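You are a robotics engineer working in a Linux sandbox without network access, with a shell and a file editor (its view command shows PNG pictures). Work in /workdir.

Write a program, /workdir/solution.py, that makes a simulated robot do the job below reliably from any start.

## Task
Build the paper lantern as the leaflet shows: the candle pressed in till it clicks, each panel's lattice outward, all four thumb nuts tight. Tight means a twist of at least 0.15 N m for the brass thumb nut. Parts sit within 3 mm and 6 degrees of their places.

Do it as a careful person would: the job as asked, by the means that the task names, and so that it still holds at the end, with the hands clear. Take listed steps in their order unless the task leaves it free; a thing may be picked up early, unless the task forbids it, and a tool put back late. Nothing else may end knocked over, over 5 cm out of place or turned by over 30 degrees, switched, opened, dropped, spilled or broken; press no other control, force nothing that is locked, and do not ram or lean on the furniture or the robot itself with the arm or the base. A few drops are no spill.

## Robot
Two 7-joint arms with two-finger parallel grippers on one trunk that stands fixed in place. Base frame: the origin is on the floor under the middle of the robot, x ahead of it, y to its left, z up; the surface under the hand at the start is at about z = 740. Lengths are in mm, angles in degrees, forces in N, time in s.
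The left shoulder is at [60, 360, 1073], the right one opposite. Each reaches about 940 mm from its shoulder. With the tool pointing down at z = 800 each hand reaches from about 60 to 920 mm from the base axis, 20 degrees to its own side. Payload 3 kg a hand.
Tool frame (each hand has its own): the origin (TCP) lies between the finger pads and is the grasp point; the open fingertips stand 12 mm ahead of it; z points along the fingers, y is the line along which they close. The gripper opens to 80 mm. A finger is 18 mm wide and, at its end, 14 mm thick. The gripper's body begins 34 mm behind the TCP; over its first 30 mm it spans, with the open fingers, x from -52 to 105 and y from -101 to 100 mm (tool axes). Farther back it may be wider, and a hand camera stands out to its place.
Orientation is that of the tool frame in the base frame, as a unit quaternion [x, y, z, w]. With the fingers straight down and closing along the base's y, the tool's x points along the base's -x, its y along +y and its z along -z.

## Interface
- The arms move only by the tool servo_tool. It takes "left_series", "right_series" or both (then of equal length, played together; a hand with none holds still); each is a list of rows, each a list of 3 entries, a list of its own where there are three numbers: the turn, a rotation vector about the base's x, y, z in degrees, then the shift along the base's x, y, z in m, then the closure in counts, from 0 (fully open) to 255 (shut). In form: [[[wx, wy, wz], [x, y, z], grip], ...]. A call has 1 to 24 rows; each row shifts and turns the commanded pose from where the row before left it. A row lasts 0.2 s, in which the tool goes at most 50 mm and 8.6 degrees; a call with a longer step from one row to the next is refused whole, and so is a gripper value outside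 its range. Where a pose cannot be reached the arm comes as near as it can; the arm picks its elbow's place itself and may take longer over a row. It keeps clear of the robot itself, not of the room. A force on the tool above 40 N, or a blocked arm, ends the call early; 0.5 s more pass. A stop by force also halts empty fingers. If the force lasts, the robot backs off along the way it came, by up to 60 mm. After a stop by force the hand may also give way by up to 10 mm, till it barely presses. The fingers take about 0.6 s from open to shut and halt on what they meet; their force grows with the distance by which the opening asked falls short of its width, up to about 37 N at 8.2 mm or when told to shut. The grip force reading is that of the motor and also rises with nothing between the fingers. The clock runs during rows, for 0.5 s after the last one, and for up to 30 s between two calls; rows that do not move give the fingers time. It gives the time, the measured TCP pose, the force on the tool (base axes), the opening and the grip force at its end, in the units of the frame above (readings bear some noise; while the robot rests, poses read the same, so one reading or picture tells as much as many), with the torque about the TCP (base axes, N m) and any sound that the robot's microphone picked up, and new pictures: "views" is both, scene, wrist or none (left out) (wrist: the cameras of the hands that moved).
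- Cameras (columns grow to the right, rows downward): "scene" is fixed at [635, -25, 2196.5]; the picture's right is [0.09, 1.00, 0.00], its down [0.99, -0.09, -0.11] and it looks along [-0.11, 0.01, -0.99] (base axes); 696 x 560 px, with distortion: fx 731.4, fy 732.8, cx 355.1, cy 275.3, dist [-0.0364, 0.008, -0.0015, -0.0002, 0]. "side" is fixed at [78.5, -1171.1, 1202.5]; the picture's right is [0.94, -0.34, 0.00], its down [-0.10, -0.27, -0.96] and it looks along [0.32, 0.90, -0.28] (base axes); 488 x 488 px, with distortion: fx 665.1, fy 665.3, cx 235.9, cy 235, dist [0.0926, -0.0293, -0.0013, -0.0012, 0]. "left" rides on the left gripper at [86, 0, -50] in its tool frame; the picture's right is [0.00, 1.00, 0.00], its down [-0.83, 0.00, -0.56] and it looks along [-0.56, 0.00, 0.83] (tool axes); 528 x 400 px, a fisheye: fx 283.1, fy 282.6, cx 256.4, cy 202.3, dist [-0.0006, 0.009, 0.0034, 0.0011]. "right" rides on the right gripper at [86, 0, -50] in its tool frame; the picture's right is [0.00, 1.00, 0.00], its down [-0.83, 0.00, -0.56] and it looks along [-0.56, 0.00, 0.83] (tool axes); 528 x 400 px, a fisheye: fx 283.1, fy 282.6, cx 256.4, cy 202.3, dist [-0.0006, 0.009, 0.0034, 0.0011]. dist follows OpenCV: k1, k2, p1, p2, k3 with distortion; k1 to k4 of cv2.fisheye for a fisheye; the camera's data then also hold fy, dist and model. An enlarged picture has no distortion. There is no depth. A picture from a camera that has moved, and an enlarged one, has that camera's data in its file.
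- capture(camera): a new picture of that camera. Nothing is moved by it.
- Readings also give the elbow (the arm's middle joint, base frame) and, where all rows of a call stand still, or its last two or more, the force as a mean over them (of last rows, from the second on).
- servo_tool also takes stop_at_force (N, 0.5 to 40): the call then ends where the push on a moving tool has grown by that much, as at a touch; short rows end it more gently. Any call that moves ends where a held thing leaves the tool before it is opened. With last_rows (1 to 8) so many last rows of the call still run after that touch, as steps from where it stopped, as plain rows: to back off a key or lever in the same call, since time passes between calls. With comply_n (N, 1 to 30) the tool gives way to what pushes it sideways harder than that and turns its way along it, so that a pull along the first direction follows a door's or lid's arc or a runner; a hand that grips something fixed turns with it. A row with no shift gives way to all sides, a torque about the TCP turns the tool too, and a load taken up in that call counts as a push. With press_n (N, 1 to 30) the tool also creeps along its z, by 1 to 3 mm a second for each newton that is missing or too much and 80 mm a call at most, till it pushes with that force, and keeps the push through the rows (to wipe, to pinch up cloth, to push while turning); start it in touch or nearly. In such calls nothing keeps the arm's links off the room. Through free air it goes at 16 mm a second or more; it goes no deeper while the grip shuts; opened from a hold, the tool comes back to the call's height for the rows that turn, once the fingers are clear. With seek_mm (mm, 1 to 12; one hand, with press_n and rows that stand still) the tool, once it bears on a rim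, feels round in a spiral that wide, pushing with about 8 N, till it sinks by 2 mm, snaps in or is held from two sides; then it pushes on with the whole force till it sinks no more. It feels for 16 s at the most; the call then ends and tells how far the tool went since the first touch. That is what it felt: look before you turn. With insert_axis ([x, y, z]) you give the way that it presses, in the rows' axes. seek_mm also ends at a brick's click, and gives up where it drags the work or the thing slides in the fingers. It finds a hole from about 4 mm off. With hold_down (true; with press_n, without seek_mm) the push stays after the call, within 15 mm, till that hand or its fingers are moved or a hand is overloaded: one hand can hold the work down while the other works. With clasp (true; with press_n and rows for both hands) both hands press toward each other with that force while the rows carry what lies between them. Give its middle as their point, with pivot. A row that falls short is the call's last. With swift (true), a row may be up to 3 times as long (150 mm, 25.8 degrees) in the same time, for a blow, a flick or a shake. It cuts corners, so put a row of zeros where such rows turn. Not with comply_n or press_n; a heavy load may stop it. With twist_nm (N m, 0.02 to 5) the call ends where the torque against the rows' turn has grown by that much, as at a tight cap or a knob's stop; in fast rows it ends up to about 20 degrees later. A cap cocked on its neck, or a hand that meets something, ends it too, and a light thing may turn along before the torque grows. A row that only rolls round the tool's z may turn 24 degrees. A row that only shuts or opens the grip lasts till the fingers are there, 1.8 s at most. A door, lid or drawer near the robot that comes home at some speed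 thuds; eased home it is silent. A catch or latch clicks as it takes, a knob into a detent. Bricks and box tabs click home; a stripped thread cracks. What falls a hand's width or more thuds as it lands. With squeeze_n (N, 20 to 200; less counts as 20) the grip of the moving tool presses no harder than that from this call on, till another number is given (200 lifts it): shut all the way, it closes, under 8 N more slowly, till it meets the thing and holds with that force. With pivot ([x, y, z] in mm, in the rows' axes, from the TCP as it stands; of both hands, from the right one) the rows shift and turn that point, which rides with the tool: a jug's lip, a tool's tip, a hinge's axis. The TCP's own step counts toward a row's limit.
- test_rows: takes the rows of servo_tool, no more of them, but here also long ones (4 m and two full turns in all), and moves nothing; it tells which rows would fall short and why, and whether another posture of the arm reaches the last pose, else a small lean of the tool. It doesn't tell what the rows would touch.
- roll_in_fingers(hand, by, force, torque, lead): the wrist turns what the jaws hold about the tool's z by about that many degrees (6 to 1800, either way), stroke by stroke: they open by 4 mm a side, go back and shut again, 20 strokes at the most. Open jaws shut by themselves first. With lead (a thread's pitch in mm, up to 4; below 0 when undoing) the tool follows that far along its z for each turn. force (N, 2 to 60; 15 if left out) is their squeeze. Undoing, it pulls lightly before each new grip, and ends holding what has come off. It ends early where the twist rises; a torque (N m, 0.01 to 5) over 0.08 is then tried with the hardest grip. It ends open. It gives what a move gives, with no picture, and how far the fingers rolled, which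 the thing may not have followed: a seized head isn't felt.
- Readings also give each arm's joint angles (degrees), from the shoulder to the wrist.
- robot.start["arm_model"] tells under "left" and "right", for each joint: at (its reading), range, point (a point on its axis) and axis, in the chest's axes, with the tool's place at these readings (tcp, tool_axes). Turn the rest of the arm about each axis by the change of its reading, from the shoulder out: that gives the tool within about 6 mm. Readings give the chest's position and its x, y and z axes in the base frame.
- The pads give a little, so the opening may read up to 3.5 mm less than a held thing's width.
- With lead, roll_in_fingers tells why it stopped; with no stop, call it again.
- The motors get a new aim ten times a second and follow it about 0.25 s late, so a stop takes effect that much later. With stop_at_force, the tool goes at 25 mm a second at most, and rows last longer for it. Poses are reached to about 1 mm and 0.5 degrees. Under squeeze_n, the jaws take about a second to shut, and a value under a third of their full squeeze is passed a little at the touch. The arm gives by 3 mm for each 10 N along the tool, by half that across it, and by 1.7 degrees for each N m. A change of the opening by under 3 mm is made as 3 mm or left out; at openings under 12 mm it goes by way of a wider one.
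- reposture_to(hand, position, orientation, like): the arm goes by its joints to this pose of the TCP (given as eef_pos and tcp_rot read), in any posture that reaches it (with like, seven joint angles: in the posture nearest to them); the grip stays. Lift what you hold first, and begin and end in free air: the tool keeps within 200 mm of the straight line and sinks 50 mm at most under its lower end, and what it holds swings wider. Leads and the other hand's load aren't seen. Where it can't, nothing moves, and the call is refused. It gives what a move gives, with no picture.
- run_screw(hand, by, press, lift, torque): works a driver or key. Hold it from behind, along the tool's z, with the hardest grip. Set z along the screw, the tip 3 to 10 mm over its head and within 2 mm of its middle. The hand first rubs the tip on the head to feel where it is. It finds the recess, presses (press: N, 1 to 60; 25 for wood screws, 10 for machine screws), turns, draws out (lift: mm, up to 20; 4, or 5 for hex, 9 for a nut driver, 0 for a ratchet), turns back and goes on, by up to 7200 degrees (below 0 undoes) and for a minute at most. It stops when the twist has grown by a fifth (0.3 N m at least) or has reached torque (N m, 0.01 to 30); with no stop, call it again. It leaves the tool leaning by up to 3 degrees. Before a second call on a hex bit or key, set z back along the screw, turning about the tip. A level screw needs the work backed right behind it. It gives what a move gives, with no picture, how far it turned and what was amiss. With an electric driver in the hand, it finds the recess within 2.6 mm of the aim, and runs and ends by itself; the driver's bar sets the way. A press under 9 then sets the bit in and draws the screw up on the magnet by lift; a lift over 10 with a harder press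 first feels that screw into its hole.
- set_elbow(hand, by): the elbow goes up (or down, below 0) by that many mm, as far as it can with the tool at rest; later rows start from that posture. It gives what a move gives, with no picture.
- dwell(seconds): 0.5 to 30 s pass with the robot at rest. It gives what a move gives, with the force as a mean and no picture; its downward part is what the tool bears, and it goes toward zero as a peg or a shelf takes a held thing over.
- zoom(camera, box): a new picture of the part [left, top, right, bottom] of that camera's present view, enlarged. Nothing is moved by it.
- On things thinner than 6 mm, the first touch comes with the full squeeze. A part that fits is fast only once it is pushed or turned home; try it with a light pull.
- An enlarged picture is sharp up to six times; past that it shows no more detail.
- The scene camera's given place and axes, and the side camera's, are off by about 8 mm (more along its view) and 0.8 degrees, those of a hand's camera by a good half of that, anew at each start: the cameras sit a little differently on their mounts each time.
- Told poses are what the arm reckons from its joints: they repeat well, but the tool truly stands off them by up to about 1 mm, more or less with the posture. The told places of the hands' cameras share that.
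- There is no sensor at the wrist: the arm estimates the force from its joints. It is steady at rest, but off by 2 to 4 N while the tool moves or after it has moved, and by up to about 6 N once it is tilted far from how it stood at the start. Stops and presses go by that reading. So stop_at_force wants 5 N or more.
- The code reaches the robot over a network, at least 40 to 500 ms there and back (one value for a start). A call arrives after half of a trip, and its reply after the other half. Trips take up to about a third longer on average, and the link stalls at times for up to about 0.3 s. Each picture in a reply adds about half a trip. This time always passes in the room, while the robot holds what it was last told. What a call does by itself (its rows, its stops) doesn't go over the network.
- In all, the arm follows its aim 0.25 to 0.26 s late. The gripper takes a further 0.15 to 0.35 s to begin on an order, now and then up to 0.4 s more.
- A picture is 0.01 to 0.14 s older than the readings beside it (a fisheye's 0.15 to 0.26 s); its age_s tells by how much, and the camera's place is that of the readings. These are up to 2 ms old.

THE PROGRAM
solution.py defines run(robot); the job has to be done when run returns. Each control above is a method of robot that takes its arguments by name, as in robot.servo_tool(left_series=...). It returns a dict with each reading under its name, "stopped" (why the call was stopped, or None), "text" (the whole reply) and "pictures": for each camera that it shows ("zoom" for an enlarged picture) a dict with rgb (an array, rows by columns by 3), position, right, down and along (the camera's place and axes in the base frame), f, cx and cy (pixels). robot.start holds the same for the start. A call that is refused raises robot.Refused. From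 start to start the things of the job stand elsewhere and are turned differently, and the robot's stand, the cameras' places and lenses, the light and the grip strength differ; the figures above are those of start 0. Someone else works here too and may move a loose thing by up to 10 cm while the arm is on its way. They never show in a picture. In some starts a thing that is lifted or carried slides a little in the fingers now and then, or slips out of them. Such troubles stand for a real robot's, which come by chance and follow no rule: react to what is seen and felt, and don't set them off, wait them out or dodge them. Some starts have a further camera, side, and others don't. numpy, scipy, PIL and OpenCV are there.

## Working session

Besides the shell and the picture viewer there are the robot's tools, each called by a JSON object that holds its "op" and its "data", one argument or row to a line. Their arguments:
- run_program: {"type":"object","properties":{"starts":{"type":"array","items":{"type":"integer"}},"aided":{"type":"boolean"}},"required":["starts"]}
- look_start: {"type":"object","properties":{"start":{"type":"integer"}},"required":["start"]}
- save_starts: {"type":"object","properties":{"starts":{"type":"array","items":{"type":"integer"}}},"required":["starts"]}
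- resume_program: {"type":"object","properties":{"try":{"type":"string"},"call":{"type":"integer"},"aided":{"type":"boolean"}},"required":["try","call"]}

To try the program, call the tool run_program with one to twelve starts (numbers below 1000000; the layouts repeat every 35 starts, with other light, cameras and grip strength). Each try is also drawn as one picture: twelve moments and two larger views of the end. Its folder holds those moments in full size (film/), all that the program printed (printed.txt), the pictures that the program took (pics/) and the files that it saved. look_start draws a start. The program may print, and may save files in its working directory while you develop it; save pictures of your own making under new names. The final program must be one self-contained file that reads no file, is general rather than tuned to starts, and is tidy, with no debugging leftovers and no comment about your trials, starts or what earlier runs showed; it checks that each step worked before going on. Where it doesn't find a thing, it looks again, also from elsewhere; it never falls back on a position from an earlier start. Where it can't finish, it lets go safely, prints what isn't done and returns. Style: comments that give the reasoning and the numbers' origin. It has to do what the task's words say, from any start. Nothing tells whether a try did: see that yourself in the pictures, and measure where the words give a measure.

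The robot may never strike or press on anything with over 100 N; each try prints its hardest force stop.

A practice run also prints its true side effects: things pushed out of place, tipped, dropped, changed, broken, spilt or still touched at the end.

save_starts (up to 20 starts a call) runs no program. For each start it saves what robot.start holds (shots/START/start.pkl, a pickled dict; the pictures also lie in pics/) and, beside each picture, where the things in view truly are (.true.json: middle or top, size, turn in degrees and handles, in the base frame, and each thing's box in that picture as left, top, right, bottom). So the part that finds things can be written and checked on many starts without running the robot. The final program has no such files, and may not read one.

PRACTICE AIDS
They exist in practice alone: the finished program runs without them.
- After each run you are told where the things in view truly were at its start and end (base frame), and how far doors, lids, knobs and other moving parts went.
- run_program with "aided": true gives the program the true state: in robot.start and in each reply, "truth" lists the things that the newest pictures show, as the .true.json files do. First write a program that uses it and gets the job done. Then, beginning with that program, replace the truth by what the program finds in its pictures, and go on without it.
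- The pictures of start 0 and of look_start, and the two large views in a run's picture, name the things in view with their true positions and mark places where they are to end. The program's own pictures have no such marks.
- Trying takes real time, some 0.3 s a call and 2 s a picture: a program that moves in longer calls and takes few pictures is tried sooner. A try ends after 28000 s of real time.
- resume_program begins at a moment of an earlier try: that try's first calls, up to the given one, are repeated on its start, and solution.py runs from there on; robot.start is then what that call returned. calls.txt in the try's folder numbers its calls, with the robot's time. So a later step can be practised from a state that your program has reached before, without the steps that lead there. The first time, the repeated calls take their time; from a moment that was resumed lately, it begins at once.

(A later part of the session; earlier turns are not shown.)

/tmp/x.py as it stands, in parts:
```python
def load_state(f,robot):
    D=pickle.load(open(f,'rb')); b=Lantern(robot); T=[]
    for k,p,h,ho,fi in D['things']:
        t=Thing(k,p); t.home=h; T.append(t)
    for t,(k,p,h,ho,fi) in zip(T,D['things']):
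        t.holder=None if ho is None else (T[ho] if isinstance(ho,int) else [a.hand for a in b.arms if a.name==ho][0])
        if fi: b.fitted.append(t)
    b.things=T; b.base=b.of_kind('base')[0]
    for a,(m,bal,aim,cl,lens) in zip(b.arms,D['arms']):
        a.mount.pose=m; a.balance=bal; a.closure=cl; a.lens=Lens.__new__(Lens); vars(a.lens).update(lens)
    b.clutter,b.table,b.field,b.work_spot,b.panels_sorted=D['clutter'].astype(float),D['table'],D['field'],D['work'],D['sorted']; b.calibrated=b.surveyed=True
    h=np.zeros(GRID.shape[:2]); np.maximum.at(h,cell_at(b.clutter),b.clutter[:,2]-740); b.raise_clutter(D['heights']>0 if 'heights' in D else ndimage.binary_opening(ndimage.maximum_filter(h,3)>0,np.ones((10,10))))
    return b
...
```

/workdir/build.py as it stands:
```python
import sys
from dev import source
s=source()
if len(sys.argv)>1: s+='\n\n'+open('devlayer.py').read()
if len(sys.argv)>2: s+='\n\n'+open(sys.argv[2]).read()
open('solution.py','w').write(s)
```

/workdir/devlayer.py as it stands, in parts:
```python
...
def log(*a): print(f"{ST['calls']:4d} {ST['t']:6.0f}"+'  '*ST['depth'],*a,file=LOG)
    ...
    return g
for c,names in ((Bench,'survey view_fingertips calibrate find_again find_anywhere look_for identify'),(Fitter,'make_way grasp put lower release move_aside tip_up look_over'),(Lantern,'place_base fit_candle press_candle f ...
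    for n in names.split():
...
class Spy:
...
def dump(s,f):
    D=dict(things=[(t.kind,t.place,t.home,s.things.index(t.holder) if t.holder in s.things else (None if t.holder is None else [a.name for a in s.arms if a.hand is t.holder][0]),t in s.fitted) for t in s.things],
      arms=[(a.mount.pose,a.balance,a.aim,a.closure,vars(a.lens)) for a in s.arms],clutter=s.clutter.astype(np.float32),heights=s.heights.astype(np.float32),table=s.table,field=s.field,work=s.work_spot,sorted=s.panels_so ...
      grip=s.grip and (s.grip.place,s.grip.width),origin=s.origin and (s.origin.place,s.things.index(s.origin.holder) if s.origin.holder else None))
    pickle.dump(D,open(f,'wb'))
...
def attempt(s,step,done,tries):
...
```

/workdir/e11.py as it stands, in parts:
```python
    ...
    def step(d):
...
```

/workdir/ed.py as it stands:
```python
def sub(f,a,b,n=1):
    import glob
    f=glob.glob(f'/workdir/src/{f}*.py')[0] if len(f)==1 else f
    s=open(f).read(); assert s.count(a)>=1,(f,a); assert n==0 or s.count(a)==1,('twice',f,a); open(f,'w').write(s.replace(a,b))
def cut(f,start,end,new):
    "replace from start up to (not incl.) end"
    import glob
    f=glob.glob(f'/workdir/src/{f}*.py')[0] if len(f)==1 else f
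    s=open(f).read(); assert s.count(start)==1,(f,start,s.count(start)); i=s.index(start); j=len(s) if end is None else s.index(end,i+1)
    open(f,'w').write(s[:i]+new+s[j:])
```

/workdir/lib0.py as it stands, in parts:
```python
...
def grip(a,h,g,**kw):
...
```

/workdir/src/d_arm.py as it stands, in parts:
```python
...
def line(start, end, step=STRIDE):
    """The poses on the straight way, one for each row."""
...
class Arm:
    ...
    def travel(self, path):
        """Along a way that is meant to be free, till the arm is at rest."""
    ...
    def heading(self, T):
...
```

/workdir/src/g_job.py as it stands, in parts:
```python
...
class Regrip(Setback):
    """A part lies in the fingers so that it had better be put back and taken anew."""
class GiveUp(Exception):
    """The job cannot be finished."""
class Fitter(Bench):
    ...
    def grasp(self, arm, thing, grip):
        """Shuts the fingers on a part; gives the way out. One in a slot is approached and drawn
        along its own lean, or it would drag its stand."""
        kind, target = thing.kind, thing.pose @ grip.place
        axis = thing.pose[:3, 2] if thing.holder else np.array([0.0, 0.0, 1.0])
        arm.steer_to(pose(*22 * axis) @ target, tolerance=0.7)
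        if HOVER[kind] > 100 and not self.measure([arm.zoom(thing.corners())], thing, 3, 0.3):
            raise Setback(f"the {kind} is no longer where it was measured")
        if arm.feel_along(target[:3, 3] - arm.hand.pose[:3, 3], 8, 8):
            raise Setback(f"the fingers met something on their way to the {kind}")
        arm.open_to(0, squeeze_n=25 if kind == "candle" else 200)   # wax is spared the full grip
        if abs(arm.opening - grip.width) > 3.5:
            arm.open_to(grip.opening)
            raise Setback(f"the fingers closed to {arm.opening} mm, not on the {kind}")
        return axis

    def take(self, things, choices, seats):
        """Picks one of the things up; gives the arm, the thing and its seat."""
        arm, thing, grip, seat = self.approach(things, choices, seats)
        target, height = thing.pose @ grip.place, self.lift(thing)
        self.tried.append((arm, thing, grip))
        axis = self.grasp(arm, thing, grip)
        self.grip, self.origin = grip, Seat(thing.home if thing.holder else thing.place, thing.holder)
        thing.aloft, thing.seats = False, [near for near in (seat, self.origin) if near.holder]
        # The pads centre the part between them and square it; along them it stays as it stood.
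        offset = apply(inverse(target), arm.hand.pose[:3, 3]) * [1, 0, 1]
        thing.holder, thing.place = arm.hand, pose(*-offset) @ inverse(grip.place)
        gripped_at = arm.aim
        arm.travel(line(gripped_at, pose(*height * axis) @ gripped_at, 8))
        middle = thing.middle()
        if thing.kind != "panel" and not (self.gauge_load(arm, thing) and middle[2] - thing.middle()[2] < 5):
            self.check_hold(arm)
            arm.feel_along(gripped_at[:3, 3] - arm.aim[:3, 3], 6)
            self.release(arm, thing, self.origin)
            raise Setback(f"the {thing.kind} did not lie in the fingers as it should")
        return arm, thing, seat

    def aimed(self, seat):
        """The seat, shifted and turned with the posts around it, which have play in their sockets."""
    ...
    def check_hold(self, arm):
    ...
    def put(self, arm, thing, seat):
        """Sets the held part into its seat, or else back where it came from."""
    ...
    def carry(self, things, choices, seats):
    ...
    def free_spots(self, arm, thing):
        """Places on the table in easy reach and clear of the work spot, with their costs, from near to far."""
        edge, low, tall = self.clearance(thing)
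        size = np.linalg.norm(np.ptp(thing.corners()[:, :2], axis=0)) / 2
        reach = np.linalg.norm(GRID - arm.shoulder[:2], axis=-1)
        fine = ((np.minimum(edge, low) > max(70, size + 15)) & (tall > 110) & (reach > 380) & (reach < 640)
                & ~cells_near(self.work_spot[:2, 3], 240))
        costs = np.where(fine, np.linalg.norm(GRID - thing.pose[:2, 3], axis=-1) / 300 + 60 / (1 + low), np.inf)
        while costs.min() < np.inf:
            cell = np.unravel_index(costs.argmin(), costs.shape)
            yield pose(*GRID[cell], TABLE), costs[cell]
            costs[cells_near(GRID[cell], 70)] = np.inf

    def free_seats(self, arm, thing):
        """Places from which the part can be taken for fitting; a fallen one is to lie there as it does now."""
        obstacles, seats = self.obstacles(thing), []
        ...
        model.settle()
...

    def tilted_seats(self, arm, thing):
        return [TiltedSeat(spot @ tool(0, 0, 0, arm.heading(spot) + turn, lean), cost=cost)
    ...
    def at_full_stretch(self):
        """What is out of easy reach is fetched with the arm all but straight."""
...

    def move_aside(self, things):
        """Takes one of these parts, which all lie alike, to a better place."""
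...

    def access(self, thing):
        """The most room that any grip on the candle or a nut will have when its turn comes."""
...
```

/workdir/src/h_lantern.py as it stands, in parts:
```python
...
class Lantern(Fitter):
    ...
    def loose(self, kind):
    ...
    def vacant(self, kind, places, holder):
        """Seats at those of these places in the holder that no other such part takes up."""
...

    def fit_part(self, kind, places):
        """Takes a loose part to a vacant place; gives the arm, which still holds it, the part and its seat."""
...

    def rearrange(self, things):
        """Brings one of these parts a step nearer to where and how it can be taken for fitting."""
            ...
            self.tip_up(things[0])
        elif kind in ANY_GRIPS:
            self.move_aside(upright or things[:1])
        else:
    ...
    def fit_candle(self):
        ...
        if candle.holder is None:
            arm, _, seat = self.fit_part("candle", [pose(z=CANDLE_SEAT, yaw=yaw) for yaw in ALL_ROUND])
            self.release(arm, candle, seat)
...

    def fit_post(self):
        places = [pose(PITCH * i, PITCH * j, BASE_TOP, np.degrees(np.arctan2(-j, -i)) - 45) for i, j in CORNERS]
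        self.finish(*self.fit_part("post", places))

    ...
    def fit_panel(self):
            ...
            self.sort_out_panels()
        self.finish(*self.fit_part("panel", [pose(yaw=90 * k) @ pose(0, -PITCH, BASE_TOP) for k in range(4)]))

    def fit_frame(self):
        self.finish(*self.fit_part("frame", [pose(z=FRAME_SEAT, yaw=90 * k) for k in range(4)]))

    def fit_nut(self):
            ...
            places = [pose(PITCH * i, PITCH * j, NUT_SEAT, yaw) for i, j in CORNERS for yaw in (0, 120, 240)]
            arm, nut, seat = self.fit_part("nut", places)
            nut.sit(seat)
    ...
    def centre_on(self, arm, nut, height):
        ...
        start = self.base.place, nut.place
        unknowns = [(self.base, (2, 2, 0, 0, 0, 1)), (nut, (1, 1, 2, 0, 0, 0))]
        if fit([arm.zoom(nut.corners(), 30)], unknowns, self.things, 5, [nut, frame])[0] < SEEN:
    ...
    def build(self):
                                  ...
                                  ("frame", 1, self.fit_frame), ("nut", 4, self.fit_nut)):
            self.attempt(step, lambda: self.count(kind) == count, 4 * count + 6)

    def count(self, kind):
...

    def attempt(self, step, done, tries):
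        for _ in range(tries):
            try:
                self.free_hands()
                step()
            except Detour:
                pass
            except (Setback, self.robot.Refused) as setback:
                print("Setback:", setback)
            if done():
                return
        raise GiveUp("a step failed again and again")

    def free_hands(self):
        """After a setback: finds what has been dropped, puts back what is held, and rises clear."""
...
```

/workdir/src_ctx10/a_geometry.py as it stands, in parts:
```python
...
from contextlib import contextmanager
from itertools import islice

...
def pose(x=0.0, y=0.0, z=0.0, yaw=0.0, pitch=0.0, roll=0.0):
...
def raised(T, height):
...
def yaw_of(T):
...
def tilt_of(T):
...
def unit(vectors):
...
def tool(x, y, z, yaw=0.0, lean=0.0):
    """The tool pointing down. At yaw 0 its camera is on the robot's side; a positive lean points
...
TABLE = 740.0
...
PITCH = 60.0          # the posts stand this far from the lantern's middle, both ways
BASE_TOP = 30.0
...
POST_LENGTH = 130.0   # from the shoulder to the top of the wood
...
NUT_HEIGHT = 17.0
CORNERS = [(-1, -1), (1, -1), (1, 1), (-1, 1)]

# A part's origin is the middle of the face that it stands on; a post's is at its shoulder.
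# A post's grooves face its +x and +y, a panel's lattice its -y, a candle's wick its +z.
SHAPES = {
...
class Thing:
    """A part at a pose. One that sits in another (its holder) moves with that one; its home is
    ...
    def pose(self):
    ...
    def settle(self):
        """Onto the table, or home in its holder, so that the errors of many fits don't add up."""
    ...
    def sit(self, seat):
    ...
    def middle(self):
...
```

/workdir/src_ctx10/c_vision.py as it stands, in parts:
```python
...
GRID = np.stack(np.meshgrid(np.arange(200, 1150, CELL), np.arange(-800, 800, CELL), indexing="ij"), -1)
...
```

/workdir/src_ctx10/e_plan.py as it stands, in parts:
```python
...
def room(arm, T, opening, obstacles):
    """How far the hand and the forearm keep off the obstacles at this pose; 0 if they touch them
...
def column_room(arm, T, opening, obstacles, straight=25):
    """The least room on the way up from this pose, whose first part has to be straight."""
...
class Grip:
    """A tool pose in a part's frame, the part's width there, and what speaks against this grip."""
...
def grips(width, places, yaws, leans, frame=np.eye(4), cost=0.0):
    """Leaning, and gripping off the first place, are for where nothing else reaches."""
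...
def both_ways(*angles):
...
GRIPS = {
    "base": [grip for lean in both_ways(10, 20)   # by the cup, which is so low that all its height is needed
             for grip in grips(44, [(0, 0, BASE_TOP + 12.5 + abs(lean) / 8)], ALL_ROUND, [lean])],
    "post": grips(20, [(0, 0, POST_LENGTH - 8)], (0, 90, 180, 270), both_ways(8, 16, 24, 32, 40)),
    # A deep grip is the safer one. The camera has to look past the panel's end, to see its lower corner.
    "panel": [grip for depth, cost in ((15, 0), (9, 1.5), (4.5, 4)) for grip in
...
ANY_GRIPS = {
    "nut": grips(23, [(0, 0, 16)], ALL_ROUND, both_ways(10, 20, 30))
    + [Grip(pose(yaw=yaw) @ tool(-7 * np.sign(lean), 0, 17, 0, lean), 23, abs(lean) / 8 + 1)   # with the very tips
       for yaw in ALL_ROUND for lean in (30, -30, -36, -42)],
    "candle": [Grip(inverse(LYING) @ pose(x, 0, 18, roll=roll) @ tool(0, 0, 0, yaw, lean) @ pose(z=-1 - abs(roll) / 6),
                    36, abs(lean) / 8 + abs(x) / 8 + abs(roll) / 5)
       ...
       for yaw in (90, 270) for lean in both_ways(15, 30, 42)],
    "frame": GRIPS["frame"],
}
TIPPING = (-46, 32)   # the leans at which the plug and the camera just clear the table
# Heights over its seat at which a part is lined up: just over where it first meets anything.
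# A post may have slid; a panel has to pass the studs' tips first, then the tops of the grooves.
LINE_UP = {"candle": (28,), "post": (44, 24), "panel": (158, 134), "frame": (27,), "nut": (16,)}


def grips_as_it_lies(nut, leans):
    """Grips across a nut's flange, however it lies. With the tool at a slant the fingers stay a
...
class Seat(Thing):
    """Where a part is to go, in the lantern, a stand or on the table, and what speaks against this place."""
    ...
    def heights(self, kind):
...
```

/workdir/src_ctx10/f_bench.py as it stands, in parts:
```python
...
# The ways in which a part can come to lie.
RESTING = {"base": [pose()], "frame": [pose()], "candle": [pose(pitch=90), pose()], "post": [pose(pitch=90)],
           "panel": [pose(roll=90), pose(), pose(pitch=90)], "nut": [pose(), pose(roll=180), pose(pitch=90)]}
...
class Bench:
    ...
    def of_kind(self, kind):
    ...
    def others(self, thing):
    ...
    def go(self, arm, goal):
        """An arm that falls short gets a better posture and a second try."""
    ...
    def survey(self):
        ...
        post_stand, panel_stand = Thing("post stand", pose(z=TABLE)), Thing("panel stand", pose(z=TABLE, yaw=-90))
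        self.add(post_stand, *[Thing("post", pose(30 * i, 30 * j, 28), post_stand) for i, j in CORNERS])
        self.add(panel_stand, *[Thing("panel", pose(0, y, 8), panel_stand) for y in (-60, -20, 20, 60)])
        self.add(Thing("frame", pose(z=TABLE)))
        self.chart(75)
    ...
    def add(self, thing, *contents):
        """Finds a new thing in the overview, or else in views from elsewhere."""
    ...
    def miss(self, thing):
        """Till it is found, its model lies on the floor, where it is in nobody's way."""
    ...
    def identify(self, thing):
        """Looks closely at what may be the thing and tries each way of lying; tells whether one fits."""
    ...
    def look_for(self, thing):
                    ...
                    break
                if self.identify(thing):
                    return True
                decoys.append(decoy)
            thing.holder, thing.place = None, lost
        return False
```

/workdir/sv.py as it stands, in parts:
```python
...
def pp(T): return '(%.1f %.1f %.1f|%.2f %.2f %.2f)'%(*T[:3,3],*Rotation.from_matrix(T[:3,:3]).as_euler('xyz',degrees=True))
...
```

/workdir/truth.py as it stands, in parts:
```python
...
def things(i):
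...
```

View /workdir/m.png

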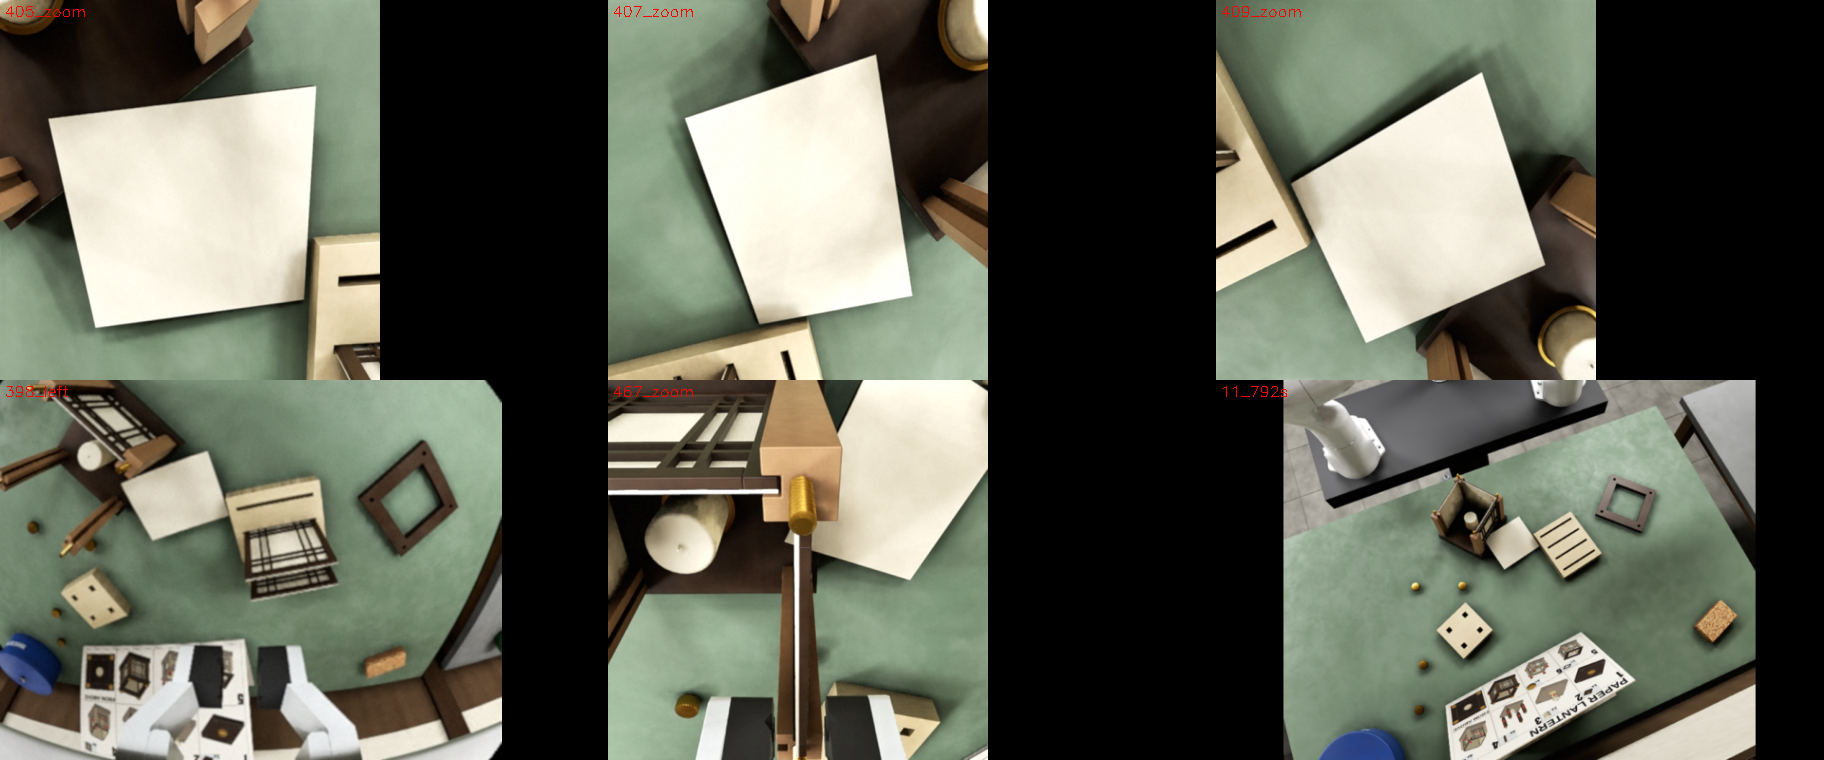

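```bash
cd /workdir
python3 - <<'E'
from ed import *
# --- grips for fallen posts
sub('e','''    "frame": GRIPS["frame"],
}
''','''    "frame": GRIPS["frame"],
    "post": [grip for side in (0, 90, 180, 270) for grip in
             grips(20, [(z, 0, 6) for z in (65, 35, 95, 5, 120)], (0, 180), both_ways(15, 30), pose(yaw=side, pitch=-90))],
}
# A fallen post is taken at a slant, like the candle, and by the side that is up.
UPRIGHTING = [Grip(pose(yaw=side) @ tool(-6.5, 0, POST_LENGTH - 18, 0, lean), 20, lean / 20)
              for side in (0, 90, 180, 270) for lean in (20, 32, 45, 50)]
''')
sub('f','"post": [pose(pitch=90)],','"post": [pose(pitch=90), pose()],')
sub('g','''        """Shuts the fingers on a part; gives the way out. One in a slot is approached and drawn
        along its own lean, or it would drag its stand."""
        kind, target = thing.kind, thing.pose @ grip.place
        axis = thing.pose[:3, 2] if thing.holder else np.array([0.0, 0.0, 1.0])
''','''        """Shuts the fingers on a part; gives the way out. One that leans is approached and drawn
        along its own lean, or it would drag its stand."""
        kind, target = thing.kind, thing.pose @ grip.place
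        axis = thing.pose[:3, 2] if thing.holder else unit((0, 0, 1) - target[2, 1] * target[:3, 1])
''')
cut('g','    def free_seats(self, arm, thing):','    def tilted_seats','''    def free_seats(self, arm, thing, next_grips):
        """Places where one of these grips has room; a fallen part is to lie there as it does now."""
        obstacles, seats = self.obstacles(thing), []
        rests = [pose(pitch=90) @ pose(yaw=yaw) for yaw in (0, 90, 180, 270)] + RESTING[thing.kind] * (thing.kind != "post")
        model = Thing(thing.kind, max(rests, key=lambda T: T[2, :3] @ thing.pose[2, :3]))
        model.settle()
        rest = pose(*-model.middle()[:2], -TABLE) @ model.place
        for spot, cost in self.free_spots(arm, thing):
            if tilt_of(rest) == 0:
                places = [spot @ pose(yaw=yaw_of(thing.pose) + arm.heading(spot) - arm.heading(thing.pose)) @ rest]
            else:
                places = [spot @ pose(yaw=arm.heading(spot) + turn) @ rest for turn in (-90, 0, 90, 180)]
            seats += [Seat(place, cost=cost) for place in places
                      if any(column_room(arm, place @ grip.place, grip.opening, obstacles) > 1.5 for grip in next_grips)]
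            if len(seats) >= 6:
                break
        return seats

''')
sub('g','''np.linalg.norm(GRID - thing.pose[:2, 3], axis=-1) / 300 + 60 / (1 + low), np.inf)''',
'''np.linalg.norm(GRID - thing.pose[:2, 3], axis=-1) / 300 + 60 / (1 + low) + 200 / (1 + tall), np.inf)''')
cut('g','    def move_aside(self, things):','    def access','''    def move_aside(self, things, next_grips=None):
        """Takes one of these parts, which all lie alike, to where it can be taken with one of these
        grips, or else with one for fitting it."""
        thing = things[0]
        fallen = thing.kind == "nut" and tilt_of(thing.pose) > 45
        choices = grips_as_it_lies(thing, both_ways(15, 30)) if fallen else ANY_GRIPS[thing.kind]
        seats = partial(self.free_seats, next_grips=next_grips or GRIPS[thing.kind])
        try:
            self.carry(things, choices, seats)
        except NoWay:
            with self.at_full_stretch():
                self.carry(things, choices, seats)

    def tip_up(self, nut):
        """Turns a fallen nut by most of a quarter turn toward upright, and lets it drop the rest.
        One on its side has to be taken from its closed end for that."""
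        choices = [grip for grip in grips_as_it_lies(nut, TIPPING) if tilt_of(nut.pose) > 135 or grip.place[2, 2] < 0]
        try:
            self.carry([nut], choices, self.tilted_seats)
            self.miss(nut)
        except NoWay:
            self.move_aside([nut], choices)

''')
sub('a','from itertools import islice','from functools import partial\nfrom itertools import islice')
sub('g','''        self.check_hold(arm)
        arm.travel(line(arm.aim, raised(arm.aim, target[2, 3] + heights[0] - arm.hand.pose[2, 3]), 8))
        return False
''','''        self.check_hold(arm)
        blocked = "forearm" in (arm.reply["stopped"] or "")
        arm.travel(line(arm.aim, raised(arm.aim, target[2, 3] + heights[0] - arm.hand.pose[2, 3]), 8))
        if blocked:
            raise Regrip(f"the {arm.name} forearm has no room at the {kind}'s place")
        return False
''')
sub('h','''        elif kind in ANY_GRIPS:
''','''        elif kind in ("nut", "candle", "frame"):
''')
sub('h','''    def fit_post(self):
''','''    def stand_post_up(self, post):
        """Into any hole and any way round, from where it is then taken like the others."""
        stand, = self.of_kind("post stand")
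        holes = self.vacant("post", [place @ pose(yaw=90 * k) for place in POST_HOLES for k in range(4)], stand)
        sockets = self.vacant("post", [pose(PITCH * i, PITCH * j, BASE_TOP, 90 * k) for i, j in CORNERS for k in range(4)], self.base)
        try:
            self.carry([post], UPRIGHTING, lambda *args: holes(*args) + sockets(*args))
        except NoWay:
            self.move_aside([post], UPRIGHTING)

    def recover(self, kind, stand_up):
        """A post or panel that has fallen comes first, as it may lie in the way. If it can't be
        got at, the others go before it, which may make room."""
        for thing in self.loose(kind):
            if thing.holder is None:
                try:
                    stand_up(thing)
                    raise Detour
                except NoWay:
                    if not any(other.holder for other in self.loose(kind)):
                        raise

    def fit_post(self):
        self.recover("post", self.stand_post_up)
''')
sub('f','''        self.add(post_stand, *[Thing("post", pose(30 * i, 30 * j, 28), post_stand) for i, j in CORNERS])
        self.add(panel_stand, *[Thing("panel", pose(0, y, 8), panel_stand) for y in (-60, -20, 20, 60)])
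''','''        self.add(post_stand, *[Thing("post", place, post_stand) for place in POST_HOLES])
        self.add(panel_stand, *[Thing("panel", place, panel_stand) for place in PANEL_SLOTS])
''')
sub('a','''CORNERS = [(-1, -1), (1, -1), (1, 1), (-1, 1)]
''','''CORNERS = [(-1, -1), (1, -1), (1, 1), (-1, 1)]
POST_HOLES = [pose(30 * i, 30 * j, 28) for i, j in CORNERS]   # in their stands
PANEL_SLOTS = [pose(0, y, 8) for y in (-60, -20, 20, 60)]
''')
cut('h','    def attempt(self, step, done, tries):','    def free_hands','''    def attempt(self, step, done, tries):
        while not done():
            if tries <= 0:
                raise GiveUp("a step failed again and again")
            try:
                self.free_hands()
                step()
            except Detour:
                tries -= 0.25
            except (Setback, self.robot.Refused) as setback:
                print("Setback:", setback)
                tries -= 1

''')
sub('h','4 * count + 6)','3 * count + 6)')
# a nut found on a stud is seated there
sub('f','''                if self.identify(thing):
                    return True
''','''                if self.identify(thing):
                    for seat in thing.seats:   # a nut this near to a stud's middle is on it
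                        if thing.kind == "nut" and np.linalg.norm(thing.pose[:3, 3] - seat.pose[:3, 3]) < 13:
                            thing.sit(seat)
                    return True
''')
sub('devlayer.py',"place_base fit_candle","stand_post_up place_base fit_candle")
E
grep -h -B0 -E "left the tool" runs/03[45]_*/log.txt runs/044_*/log.txt | grep -E "STOP|touch" | sed 's/  */ /g' | cut -c1-70 | head -20; grep -E "!!|identify|look_for|> fit_post" runs/044_start82/log.txt | sed 's/  */ /g' | cut -c1-150 | head -14; ls runs/044_start82/*.pkl
```

```text
 53 109 STOP stopped in row 11 (right hand): the held thing left the t
 341 531 STOP stopped in row 5 (left hand): the held thing left the to
 407 636 STOP stopped in row 4 (right hand): the held thing left the t
 486 1149 STOP stopped in row 1 (right hand): the held thing left the 
 100 220 STOP stopped in row 9 (left hand): the held thing left the to
 548 1389 STOP stopped in row 5 (left hand): the held thing left the t
 62 124 STOP stopped in row 10 (right hand): the held thing left the t
 365 573 STOP stopped in row 4 (left hand): the held thing left the to
 438 769 STOP stopped in row 19 (right hand): the held thing left the 
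 625 1446 STOP stopped in row 4 (right hand): the held thing left the 
 663 1808 STOP stopped in row 13 (right hand): the held thing left the
 213 361 STOP stopped in row 3 (right hand): the held thing left the t
 947 1982 STOP stopped in row 5 (right hand): the held thing left the 
 222 451 STOP stopped in row 11 (right hand): the held thing left the 
 526 1364 STOP stopped in row 4 (right hand): the held thing left the 
 568 1459 STOP stopped in row 5 (right hand): the held thing left the 
 113 253 STOP stopped in row 5 (right hand): the held thing left the t
 139 311 STOP stopped in row 3 (right hand): the held thing left the t
 635 1655 STOP stopped in row 7 (right hand): the held thing left the 
 55 122 STOP stopped in row 3 (right hand): the held thing left the to
 42 99 !! find_anywhere the base is not to be seen
 128 303 !! plan no grip takes the candle to its place
 178 389 > fit_post 
 211 435 > fit_post 
 222 451 !! lower the right arm was stopped on its way: stopped in row 11 (right hand): the held thing left the tool; the commanded pose is now the me
 222 451 !! put the post has slipped from the fingers
 223 452 > look_for post(575.9 -273.9 0.0|0.0 0.0 0.0)
 229 462 > identify post(592.3 -285.4 750.9|96.4 87.8 -92.9)
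 235 478 identify => True
 235 478 look_for => True
 235 478 > fit_post 
 260 515 > fit_post 
 283 547 > fit_post 
 283 547 !! plan no grip takes the post to its place
runs/044_start82/state223.pkl
runs/044_start82/step126.pkl
runs/044_start82/step146.pkl
runs/044_start82/step178.pkl
runs/044_start82/step211.pkl
runs/044_start82/step235.pkl
runs/044_start82/step260.pkl
runs/044_start82/step283.pkl
runs/044_start82/step84.pkl
```

```bash
cd /workdir; python3 - <<'E'
from ed import *
sub('e','''tool(-6.5, 0, POST_LENGTH - 18, 0, lean), 20, lean / 20)
              for side in (0, 90, 180, 270) for lean in (20, 32, 45, 50)]''','''tool(-lean / 7, 0, POST_LENGTH - 18, 0, lean), 20, lean / 20)
              for side in (0, 90, 180, 270) for lean in (0, 20, 32, 45, 50)]''')
cut('h','    def fit_part(self, kind, places):','    def rearrange','''    def fit_part(self, things, places):
        """Takes one of these parts to a vacant place; gives the arm, which still holds it, the part and its seat."""
        kind = things[0].kind
        try:
            arm, thing, seat = self.take(things, GRIPS[kind], self.vacant(kind, places, self.base))
        except NoWay:
            self.rearrange(things)
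            raise Detour from None
        self.put(arm, thing, seat)
        return arm, thing, seat

''')
cut('h','    def recover(self, kind, stand_up):','    def fit_post','''    def standing(self, kind, stand_up):
        """The posts or panels that stand ready. One that has fallen is stood up first, as it may lie
        in the way. If it can't be got at, the others go before it, which may make room."""
        ready = [thing for thing in self.loose(kind) if thing.holder]
        for thing in self.loose(kind):
            if thing not in ready:
                try:
                    stand_up(thing)
                except NoWay:
                    if ready:
                        continue
                    raise
                raise Detour
        return ready

''')
sub('h','''        self.recover("post", self.stand_post_up)
''','')
sub('h','self.fit_part("post", places)','self.fit_part(self.standing("post", self.stand_post_up), places)')
sub('h','self.fit_part("candle", ','self.fit_part([candle], ')
sub('h','self.fit_part("panel", ','self.fit_part(self.loose("panel"), ')
sub('h','self.fit_part("frame", ','self.fit_part(self.loose("frame"), ')
sub('h','self.fit_part("nut", ','self.fit_part(self.loose("nut"), ')
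sub('devlayer.py',"t in s.fitted) for t in s.things],","t in s.fitted) for t in s.things],aloft=[t.aloft for t in s.things],")
for f in('sv.py','x_resume.py'):
    sub(f,"    b.things=T;","    for t,al in zip(T,D.get('aloft',[])): t.aloft=al\n    b.way_made=True; b.things=T;")
E
cat > go.sh <<'E'
#!/bin/bash
# go.sh STATE KIND [N] : resume build that goes on from a saved state till N (4) of KIND are fitted
cat > /tmp/e.py <<X
def run(robot):
    b=load_state('/workdir/runs/$1.pkl',Spy(robot)); ST['job']=b; $4
    step=dict(post=b.fit_post,panel=b.fit_panel,nut=b.fit_nut,frame=b.fit_frame,candle=b.fit_candle)['$2']
    try: b.attempt(step,lambda:b.count('$2')>=${3:-4},4)
    except Exception: print(traceback.format_exc()[-500:])
    print(b.count('$2'),ST['calls'])
X
cat x_resume.py /tmp/e.py > /tmp/x.py; python3 build.py dev /tmp/x.py
E
chmod +x go.sh; cat > lg.sh <<'E'
#!/bin/bash
# lg.sh RUN [regex] : compact log
grep -E "${2:-!!|> fit_|plan|identify|> look_for|tip_up|move_aside|stand_|STOP|gauge_load|sink_to|line_up}" runs/$1/log.txt | sed 's/  */ /g' | cut -c1-${3:-170}
E
chmod +x lg.sh; ./go.sh 044_start82/step235 post 2
```

```text
(no output)
```

{"op": "resume_program", "data": {
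  "try": "044_start82",
  "call": 235
}}

```text
start 82: the program ran to its end; ended at 560 s after 51 calls; force stops 0; side effects: none; picture: runs/046_start82/film.png
truly, at the start (base frame, mm): lantern base middle [672.0, -75.0, 760.0], turned -93.0 degrees; lantern post middle [725.0, -248.0, 835.0], turned -3.0 degrees; paper panel middle [554.0, 132.0, 812.0], turned -109.0 degrees; lantern post middle [722.0, -308.0, 835.0], turned -93.0 degrees; paper panel middle [596.0, 117.0, 812.0], turned -109.0 degrees; lantern post middle [782.0, -311.0, 835.0], turned 87.0 degrees; paper panel middle [629.0, 106.0, 812.0], turned -109.0 degrees; lantern post middle [784.0, -251.0, 835.0], turned 177.0 degrees; paper panel middle [671.0, 91.0, 812.0], turned -109.0 degrees; lantern top frame middle [550.0, 327.0, 747.0], turned 36.0 degrees; candle middle [714.0, -381.0, 758.0], turned 174.0 degrees; brass thumb nut middle [638.0, -381.0, 748.0], turned -136.0 degrees; brass thumb nut middle [683.0, -443.0, 748.0], turned 80.0 degrees; brass thumb nut middle [594.0, -221.0, 748.0], turned -92.0 degrees; brass thumb nut middle [544.0, -268.0, 748.0], turned 6.0 degrees; panel stand middle [612.0, 112.0, 753.0], turned -109.0 degrees
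truly, at the end (base frame, mm): lantern base middle [454.0, -100.0, 760.0], turned -50.0 degrees; lantern post middle [725.0, -248.0, 835.0], turned -3.0 degrees; paper panel middle [554.0, 132.0, 812.0], turned -109.0 degrees; lantern post middle [370.0, -93.0, 837.0], turned -50.0 degrees; paper panel middle [596.0, 117.0, 812.0], turned -109.0 degrees; lantern post middle [539.0, -106.0, 837.0], turned 130.0 degrees; paper panel middle [629.0, 106.0, 812.0], turned -109.0 degrees; lantern post middle [785.0, -251.0, 835.0], turned 177.0 degrees; paper panel middle [671.0, 91.0, 812.0], turned -109.0 degrees; lantern top frame middle [550.0, 327.0, 747.0], turned 36.0 degrees; candle middle [454.0, -100.0, 800.0], turned -137.0 degrees; brass thumb nut middle [638.0, -381.0, 748.0], turned -136.0 degrees; brass thumb nut middle [683.0, -443.0, 748.0], turned 80.0 degrees; brass thumb nut middle [594.0, -221.0, 748.0], turned -92.0 degrees; brass thumb nut middle [544.0, -268.0, 748.0], turned 6.0 degrees; panel stand middle [612.0, 112.0, 753.0], turned -109.0 degrees
2 51
```

```bash
cd /workdir; ./lg.sh 046_start82
```

```text
 0 0 > fit_post 
 0 0 > stand_post_up post(591.2 -285.5 750.0|-170.7 90.0 0.0)
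 2 483 plan => left post(591.2 -285.5 750.0|-170.7 90.0 0.0) grip(-6.4 0.0 112.0|180.0 45.0 180.0)c2.2 seat(539.8 -106.5 770.0|-139.5 0.0 0.0)
 12 500 gauge_load left post(592.3 -285.7 773.0|44.0 89.7 -144.8) => 0.95
 15 507 line_up left post(538.0 -108.4 813.0|-139.5 0.3 0.2) seat(540.3 -105.8 770.0|-139.1 0.0 0.0) => True True
 18 511 sink_to left (544.8 -101.9 904.9|40.9 45.0 -180.0) 6 => -0.22
 19 511 line_up left post(539.4 -107.1 793.4|-139.1 0.3 0.2) seat(539.2 -107.3 770.0|-139.6 0.0 0.0) => True True
 22 517 sink_to left (543.7 -103.4 875.9|40.4 45.0 -180.0) 6 => 4.08
 25 521 > fit_post 
 26 521 plan => left post(539.2 -107.3 770.0|-139.6 0.0 0.0) grip(0.0 0.0 122.0|180.0 0.0 180.0)c0.0 seat(461.5 -15.8 770.0|-139.6 0.0 0.0)
 33 534 plan => right post(539.9 -106.1 770.0|131.1 0.1 -0.1) grip(0.0 0.0 122.0|90.0 0.0 180.0)c0.0 seat(539.4 -105.6 770.0|130.3 0.0 0.0)
 41 546 gauge_load right post(540.1 -106.7 813.1|130.4 -0.3 0.3) => 0.92
 42 546 line_up right post(539.9 -106.7 812.9|130.5 -0.3 0.4) seat(539.3 -107.3 770.0|130.1 0.0 0.0) => True True
 44 551 sink_to right (538.6 -107.7 915.9|-140.0 0.7 179.9) 6 => -0.53
 45 551 line_up right post(539.6 -106.4 793.3|129.9 -0.2 0.1) seat(539.0 -106.5 770.0|130.4 0.0 0.0) => True True
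 48 556 sink_to right (537.9 -107.3 887.2|-139.6 0.9 180.0) 6 => 4.37
```

```bash
cd /workdir; ./go.sh 044_start80/step370 nut 3
```

```text
(no output)
```

{"op": "resume_program", "data": {
  "try": "044_start80",
  "call": 370
}}

```text
start 80: the program ran to its end; ended at 1434 s after 186 calls; force stops 0; side effects: none; picture: runs/047_start80/film.png
truly, at the start (base frame, mm): lantern base middle [728.0, 43.0, 760.0], turned 178.0 degrees; lantern post middle [660.0, -104.0, 835.0], turned 10.0 degrees; paper panel middle [548.0, 252.0, 812.0], turned -107.0 degrees; lantern post middle [670.0, -163.0, 835.0], turned -80.0 degrees; paper panel middle [591.0, 238.0, 812.0], turned -107.0 degrees; lantern post middle [729.0, -153.0, 835.0], turned 100.0 degrees; paper panel middle [625.0, 228.0, 812.0], turned -107.0 degrees; lantern post middle [719.0, -94.0, 835.0], turned -170.0 degrees; paper panel middle [667.0, 214.0, 812.0], turned -107.0 degrees; lantern top frame middle [589.0, 454.0, 747.0], turned -22.0 degrees; candle middle [568.0, 74.0, 758.0], turned 0.0 degrees; brass thumb nut middle [680.0, -392.0, 748.0], turned 91.0 degrees; brass thumb nut middle [764.0, -264.0, 748.0], turned -169.0 degrees; brass thumb nut middle [617.0, -295.0, 748.0], turned -143.0 degrees; brass thumb nut middle [501.0, -203.0, 748.0], turned -19.0 degrees; panel stand middle [608.0, 233.0, 753.0], turned -107.0 degrees
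truly, at the end (base frame, mm): lantern base middle [451.0, -26.0, 760.0], turned 136.0 degrees; lantern post middle [451.0, -111.0, 837.0], turned 46.0 degrees; paper panel middle [408.0, 16.0, 834.0], turned -134.0 degrees; lantern post middle [366.0, -27.0, 837.0], turned -48.0 degrees; paper panel middle [492.0, 16.0, 835.0], turned 136.0 degrees; lantern post middle [535.0, -25.0, 837.0], turned 132.0 degrees; paper panel middle [493.0, -68.0, 834.0], turned 46.0 degrees; lantern post middle [450.0, 58.0, 837.0], turned -138.0 degrees; paper panel middle [409.0, -70.0, 834.0], turned -44.0 degrees; lantern top frame middle [451.0, -25.0, 907.0], turned -44.0 degrees; candle middle [451.0, -26.0, 800.0], turned 55.0 degrees; brass thumb nut middle [366.0, -27.0, 922.0], turned 146.0 degrees; brass thumb nut middle [535.0, -25.0, 923.0], turned -110.0 degrees; brass thumb nut middle [449.0, 58.0, 922.0], turned -80.0 degrees; brass thumb nut middle [501.0, -203.0, 748.0], turned -19.0 degrees; post stand middle [694.0, -128.0, 754.0], turned -80.0 degrees
3 186
```

```bash
cd /workdir; ./lg.sh 047_start80 "!!|roll|twist|sink_to|nut:.*frame:.*\| base.*nut" 130 | sed 's/right (.*) 6//'
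```

```text
 18 790 fit 2 nut:1.00 post:0.95 frame:0.85 | base(0.9 1.0 -0.8|0.4 0.0 0.0) post(1.5 0.7 -0.8|-0.5 -0.1 0.2) frame(0.6 0.9 -0.8|1
 23 798 sink_to  => 9.60
 24 840 roll None 720.0 5 [366.5, -27.9, 936.3] F [0.1, -0.7, -0.7] T [0.14, -0.08, -0.13] None
 25 840 fit 1 nut:0.98 frame:0.64 | base(-1.5 1.1 0.0|-0.6 0.0 0.0) nut(-0.8 -0.1 -1.6|-0.6 0.0 0.0) 
 30 894 roll None 720.0 5 [365.8, -27.4, 927.7] F [-0.7, -1.5, 0.3] T [0.31, -0.07, -0.1] None
 31 894 fit 1 nut:0.94 frame:0.96 | base(-0.7 -1.0 0.0|-0.2 0.0 0.0) nut(-1.0 -0.2 -1.2|-0.2 0.0 0.0) 
 36 947 roll None 720.0 5 [365.4, -26.7, 928.4] F [0.2, -0.4, -0.7] T [0.26, 0.03, -0.05] None
 37 947 fit 1 nut:0.86 frame:0.81 | base(0.0 0.4 0.0|0.7 0.0 0.0) nut(0.3 -0.1 -0.9|0.7 0.0 0.0) 
 47 962 twist_in_steps right 7 => -0.10
 59 974 twist_in_steps right 11 => 0.13
 60 976 bears_twist right nut(365.4 -26.3 913.6|-44.7 0.0 0.0) => True
 63 978 fit 1 nut:0.95 frame:0.90 | base(1.8 -0.8 -1.2|-0.5 0.0 0.0) nut(-2.0 -0.8 -1.2|-0.5 0.0 0.0) 
 78 1014 fit 2 nut:1.00 post:0.89 frame:0.92 | base(-0.9 -0.7 -0.9|0.3 0.0 0.0) post(1.0 -1.3 -0.9|1.0 -0.2 0.2) frame(-0.8 -0.7 -
 85 1024 sink_to  => 9.61
 86 1074 roll None 720.0 6 [449.2, 58.9, 936.8] F [-0.8, 0.0, -1.2] T [0.26, -0.12, -0.08] None
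 87 1074 fit 1 nut:0.86 frame:0.85 | base(1.1 -0.7 0.0|0.3 0.0 0.0) nut(0.6 -0.8 -1.0|0.3 0.0 0.0) 
 91 1120 roll None 720.0 5 [448.3, 57.6, 928.4] F [-0.5, 1.3, -0.2] T [-0.06, -0.08, -0.02] None
 92 1120 fit 1 nut:0.86 frame:0.91 | base(-2.9 0.8 0.0|0.3 0.0 0.0) nut(-2.4 -0.5 -1.1|0.3 0.0 0.0) 
 99 1182 roll the twist at the wrist rose to the torque asked for 693.0 6 [448.2, 58.4, 928.4] F [-0.6, -0.5, 1.9] T [0.39, -0.09,
 100 1182 fit 1 nut:0.92 frame:0.95 | base(0.8 0.0 0.0|0.3 0.0 0.0) nut(0.7 0.1 -1.2|0.3 0.0 0.0) 
 110 1196 twist_in_steps right 7 => 0.01
 122 1208 twist_in_steps right 11 => 0.19
 123 1210 bears_twist right nut(448.3 58.7 913.3|-43.9 0.0 0.0) => True
 126 1213 fit 1 nut:0.98 frame:1.00 | base(1.0 0.7 -0.3|-0.0 0.0 0.0) nut(-1.0 -1.4 -0.3|-0.0 0.0 0.0) 
 140 1244 fit 2 nut:0.97 base:1.00 post:0.98 post:0.77 frame:0.80 | base(0.3 -0.1 -0.5|-0.3 0.0 0.0) post(-0.9 0.4 -0.5|1.8 0.0 -0
 147 1254 sink_to  => 9.85
 148 1304 roll None 720.0 6 [535.5, -25.7, 937.5] F [-1.2, 2.0, 1.5] T [-0.13, 0.06, -0.11] None
 149 1304 fit 1 nut:0.92 frame:0.85 | base(1.2 -1.5 0.0|0.7 0.0 0.0) nut(0.7 -0.6 -1.2|0.7 0.0 0.0) 
 153 1350 roll None 720.0 5 [535.7, -25.4, 928.5] F [-0.6, 0.7, 2.2] T [-0.11, -0.05, -0.16] None
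 154 1350 fit 1 nut:0.85 frame:0.80 | base(-0.8 -2.0 0.0|0.8 0.0 0.0) nut(-1.1 0.7 -1.6|0.8 0.0 0.0) 
 159 1402 roll None 720.0 5 [533.9, -25.2, 927.6] F [0.7, -0.2, -0.2] T [0.18, 0.12, -0.18] None
 160 1402 fit 1 nut:0.87 frame:0.82 | base(0.1 0.4 0.0|-0.0 0.0 0.0) nut(-0.7 -0.4 -1.5|-0.0 0.0 0.0) 
 170 1417 twist_in_steps right 7 => 0.06
 182 1429 twist_in_steps right 11 => 0.22
 183 1431 bears_twist right nut(534.6 -24.0 913.0|-42.7 0.0 0.0) => True
 186 1434 fit 1 nut:1.00 frame:1.00 | base(-1.1 3.0 -0.6|-2.0 0.0 0.0) nut(0.7 -0.6 -0.6|-2.0 0.0 0.0) 
```

```bash
cd /workdir; python3 - <<'E'
from ed import *
sub('h','unknowns = [(self.base, (2, 2, 0, 0, 0, 1)), (nut','unknowns = [(self.base, (1.5, 1.5, 0, 0, 0, 0.3)), (nut')
E
python3 - <<'E'
from sv import *
b=load_state('runs/042_start22/flat.pkl')
for t in b.things: print(t.kind,pp(t.pose),t.holder.kind if t.holder else None)
E
cat e20.py
```

```text
base (425.0 -20.5 740.0|0.00 0.00 -45.77) None
post stand (697.8 -155.0 740.0|0.00 0.00 11.32) None
post (339.7 -19.4 770.0|0.16 0.03 -46.44) base
post (509.8 -21.4 770.0|-0.11 -0.09 134.32) base
post (426.0 64.6 770.0|-0.11 0.11 -135.17) base
post (423.4 -105.4 770.0|0.13 -0.12 44.16) base
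panel stand (570.2 219.7 740.0|0.00 0.00 -75.55) None
panel (382.0 -62.3 770.0|0.37 0.00 -45.77) base
panel (532.4 -23.6 742.2|-90.00 0.00 -59.94) None
panel (589.9 224.6 748.0|1.91 0.00 -75.54) panel stand
panel (383.2 22.5 770.0|-0.08 0.00 -135.66) base
frame (582.1 438.2 740.0|0.00 0.00 4.67) None
candle (424.5 -20.7 772.5|0.61 -0.04 119.23) base
nut (807.6 -347.6 740.0|0.00 0.00 5.41) None
nut (690.9 -270.2 740.0|0.00 0.00 -8.52) None
nut (524.4 -264.4 740.0|0.00 0.00 -0.10) None
nut (469.5 -204.5 740.0|0.00 0.00 0.40) None
def tr(robot,cam,name,n=None):
    L=truth(robot,cam,name); L=[t for t in L if n is None or np.linalg.norm(np.subtract(t['centre'][:2],n[:2]))<150]
    print('  truth',[{k:v for k,v in t.items() if k in('centre','yaw','tilt','size','foot_top_z')} for t in L]); return L
def run(robot):
    b=load_state('/workdir/runs/035_start22/step299.pkl',Spy(robot)); a=b.arms[1]
    P=b.loose("panel")
    arm,th,seat=b.take(P,GRIPS["panel"],lambda a,t:[Seat(pose(660,50,746,-60))]); p=th
    goal=raised(seat.pose,50)@pose(roll=4)@inverse(th.place)
    b.go(a,goal); a.open_to(40); b.miss(p); b.rise(a,100)
    c=ST['calls']; print(c); dump(b,'lost.pkl')
    print(b.look_for(p,[]),pp(p.pose),p.middle(),ST['calls'])
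    dump(b,'flat.pkl')
```

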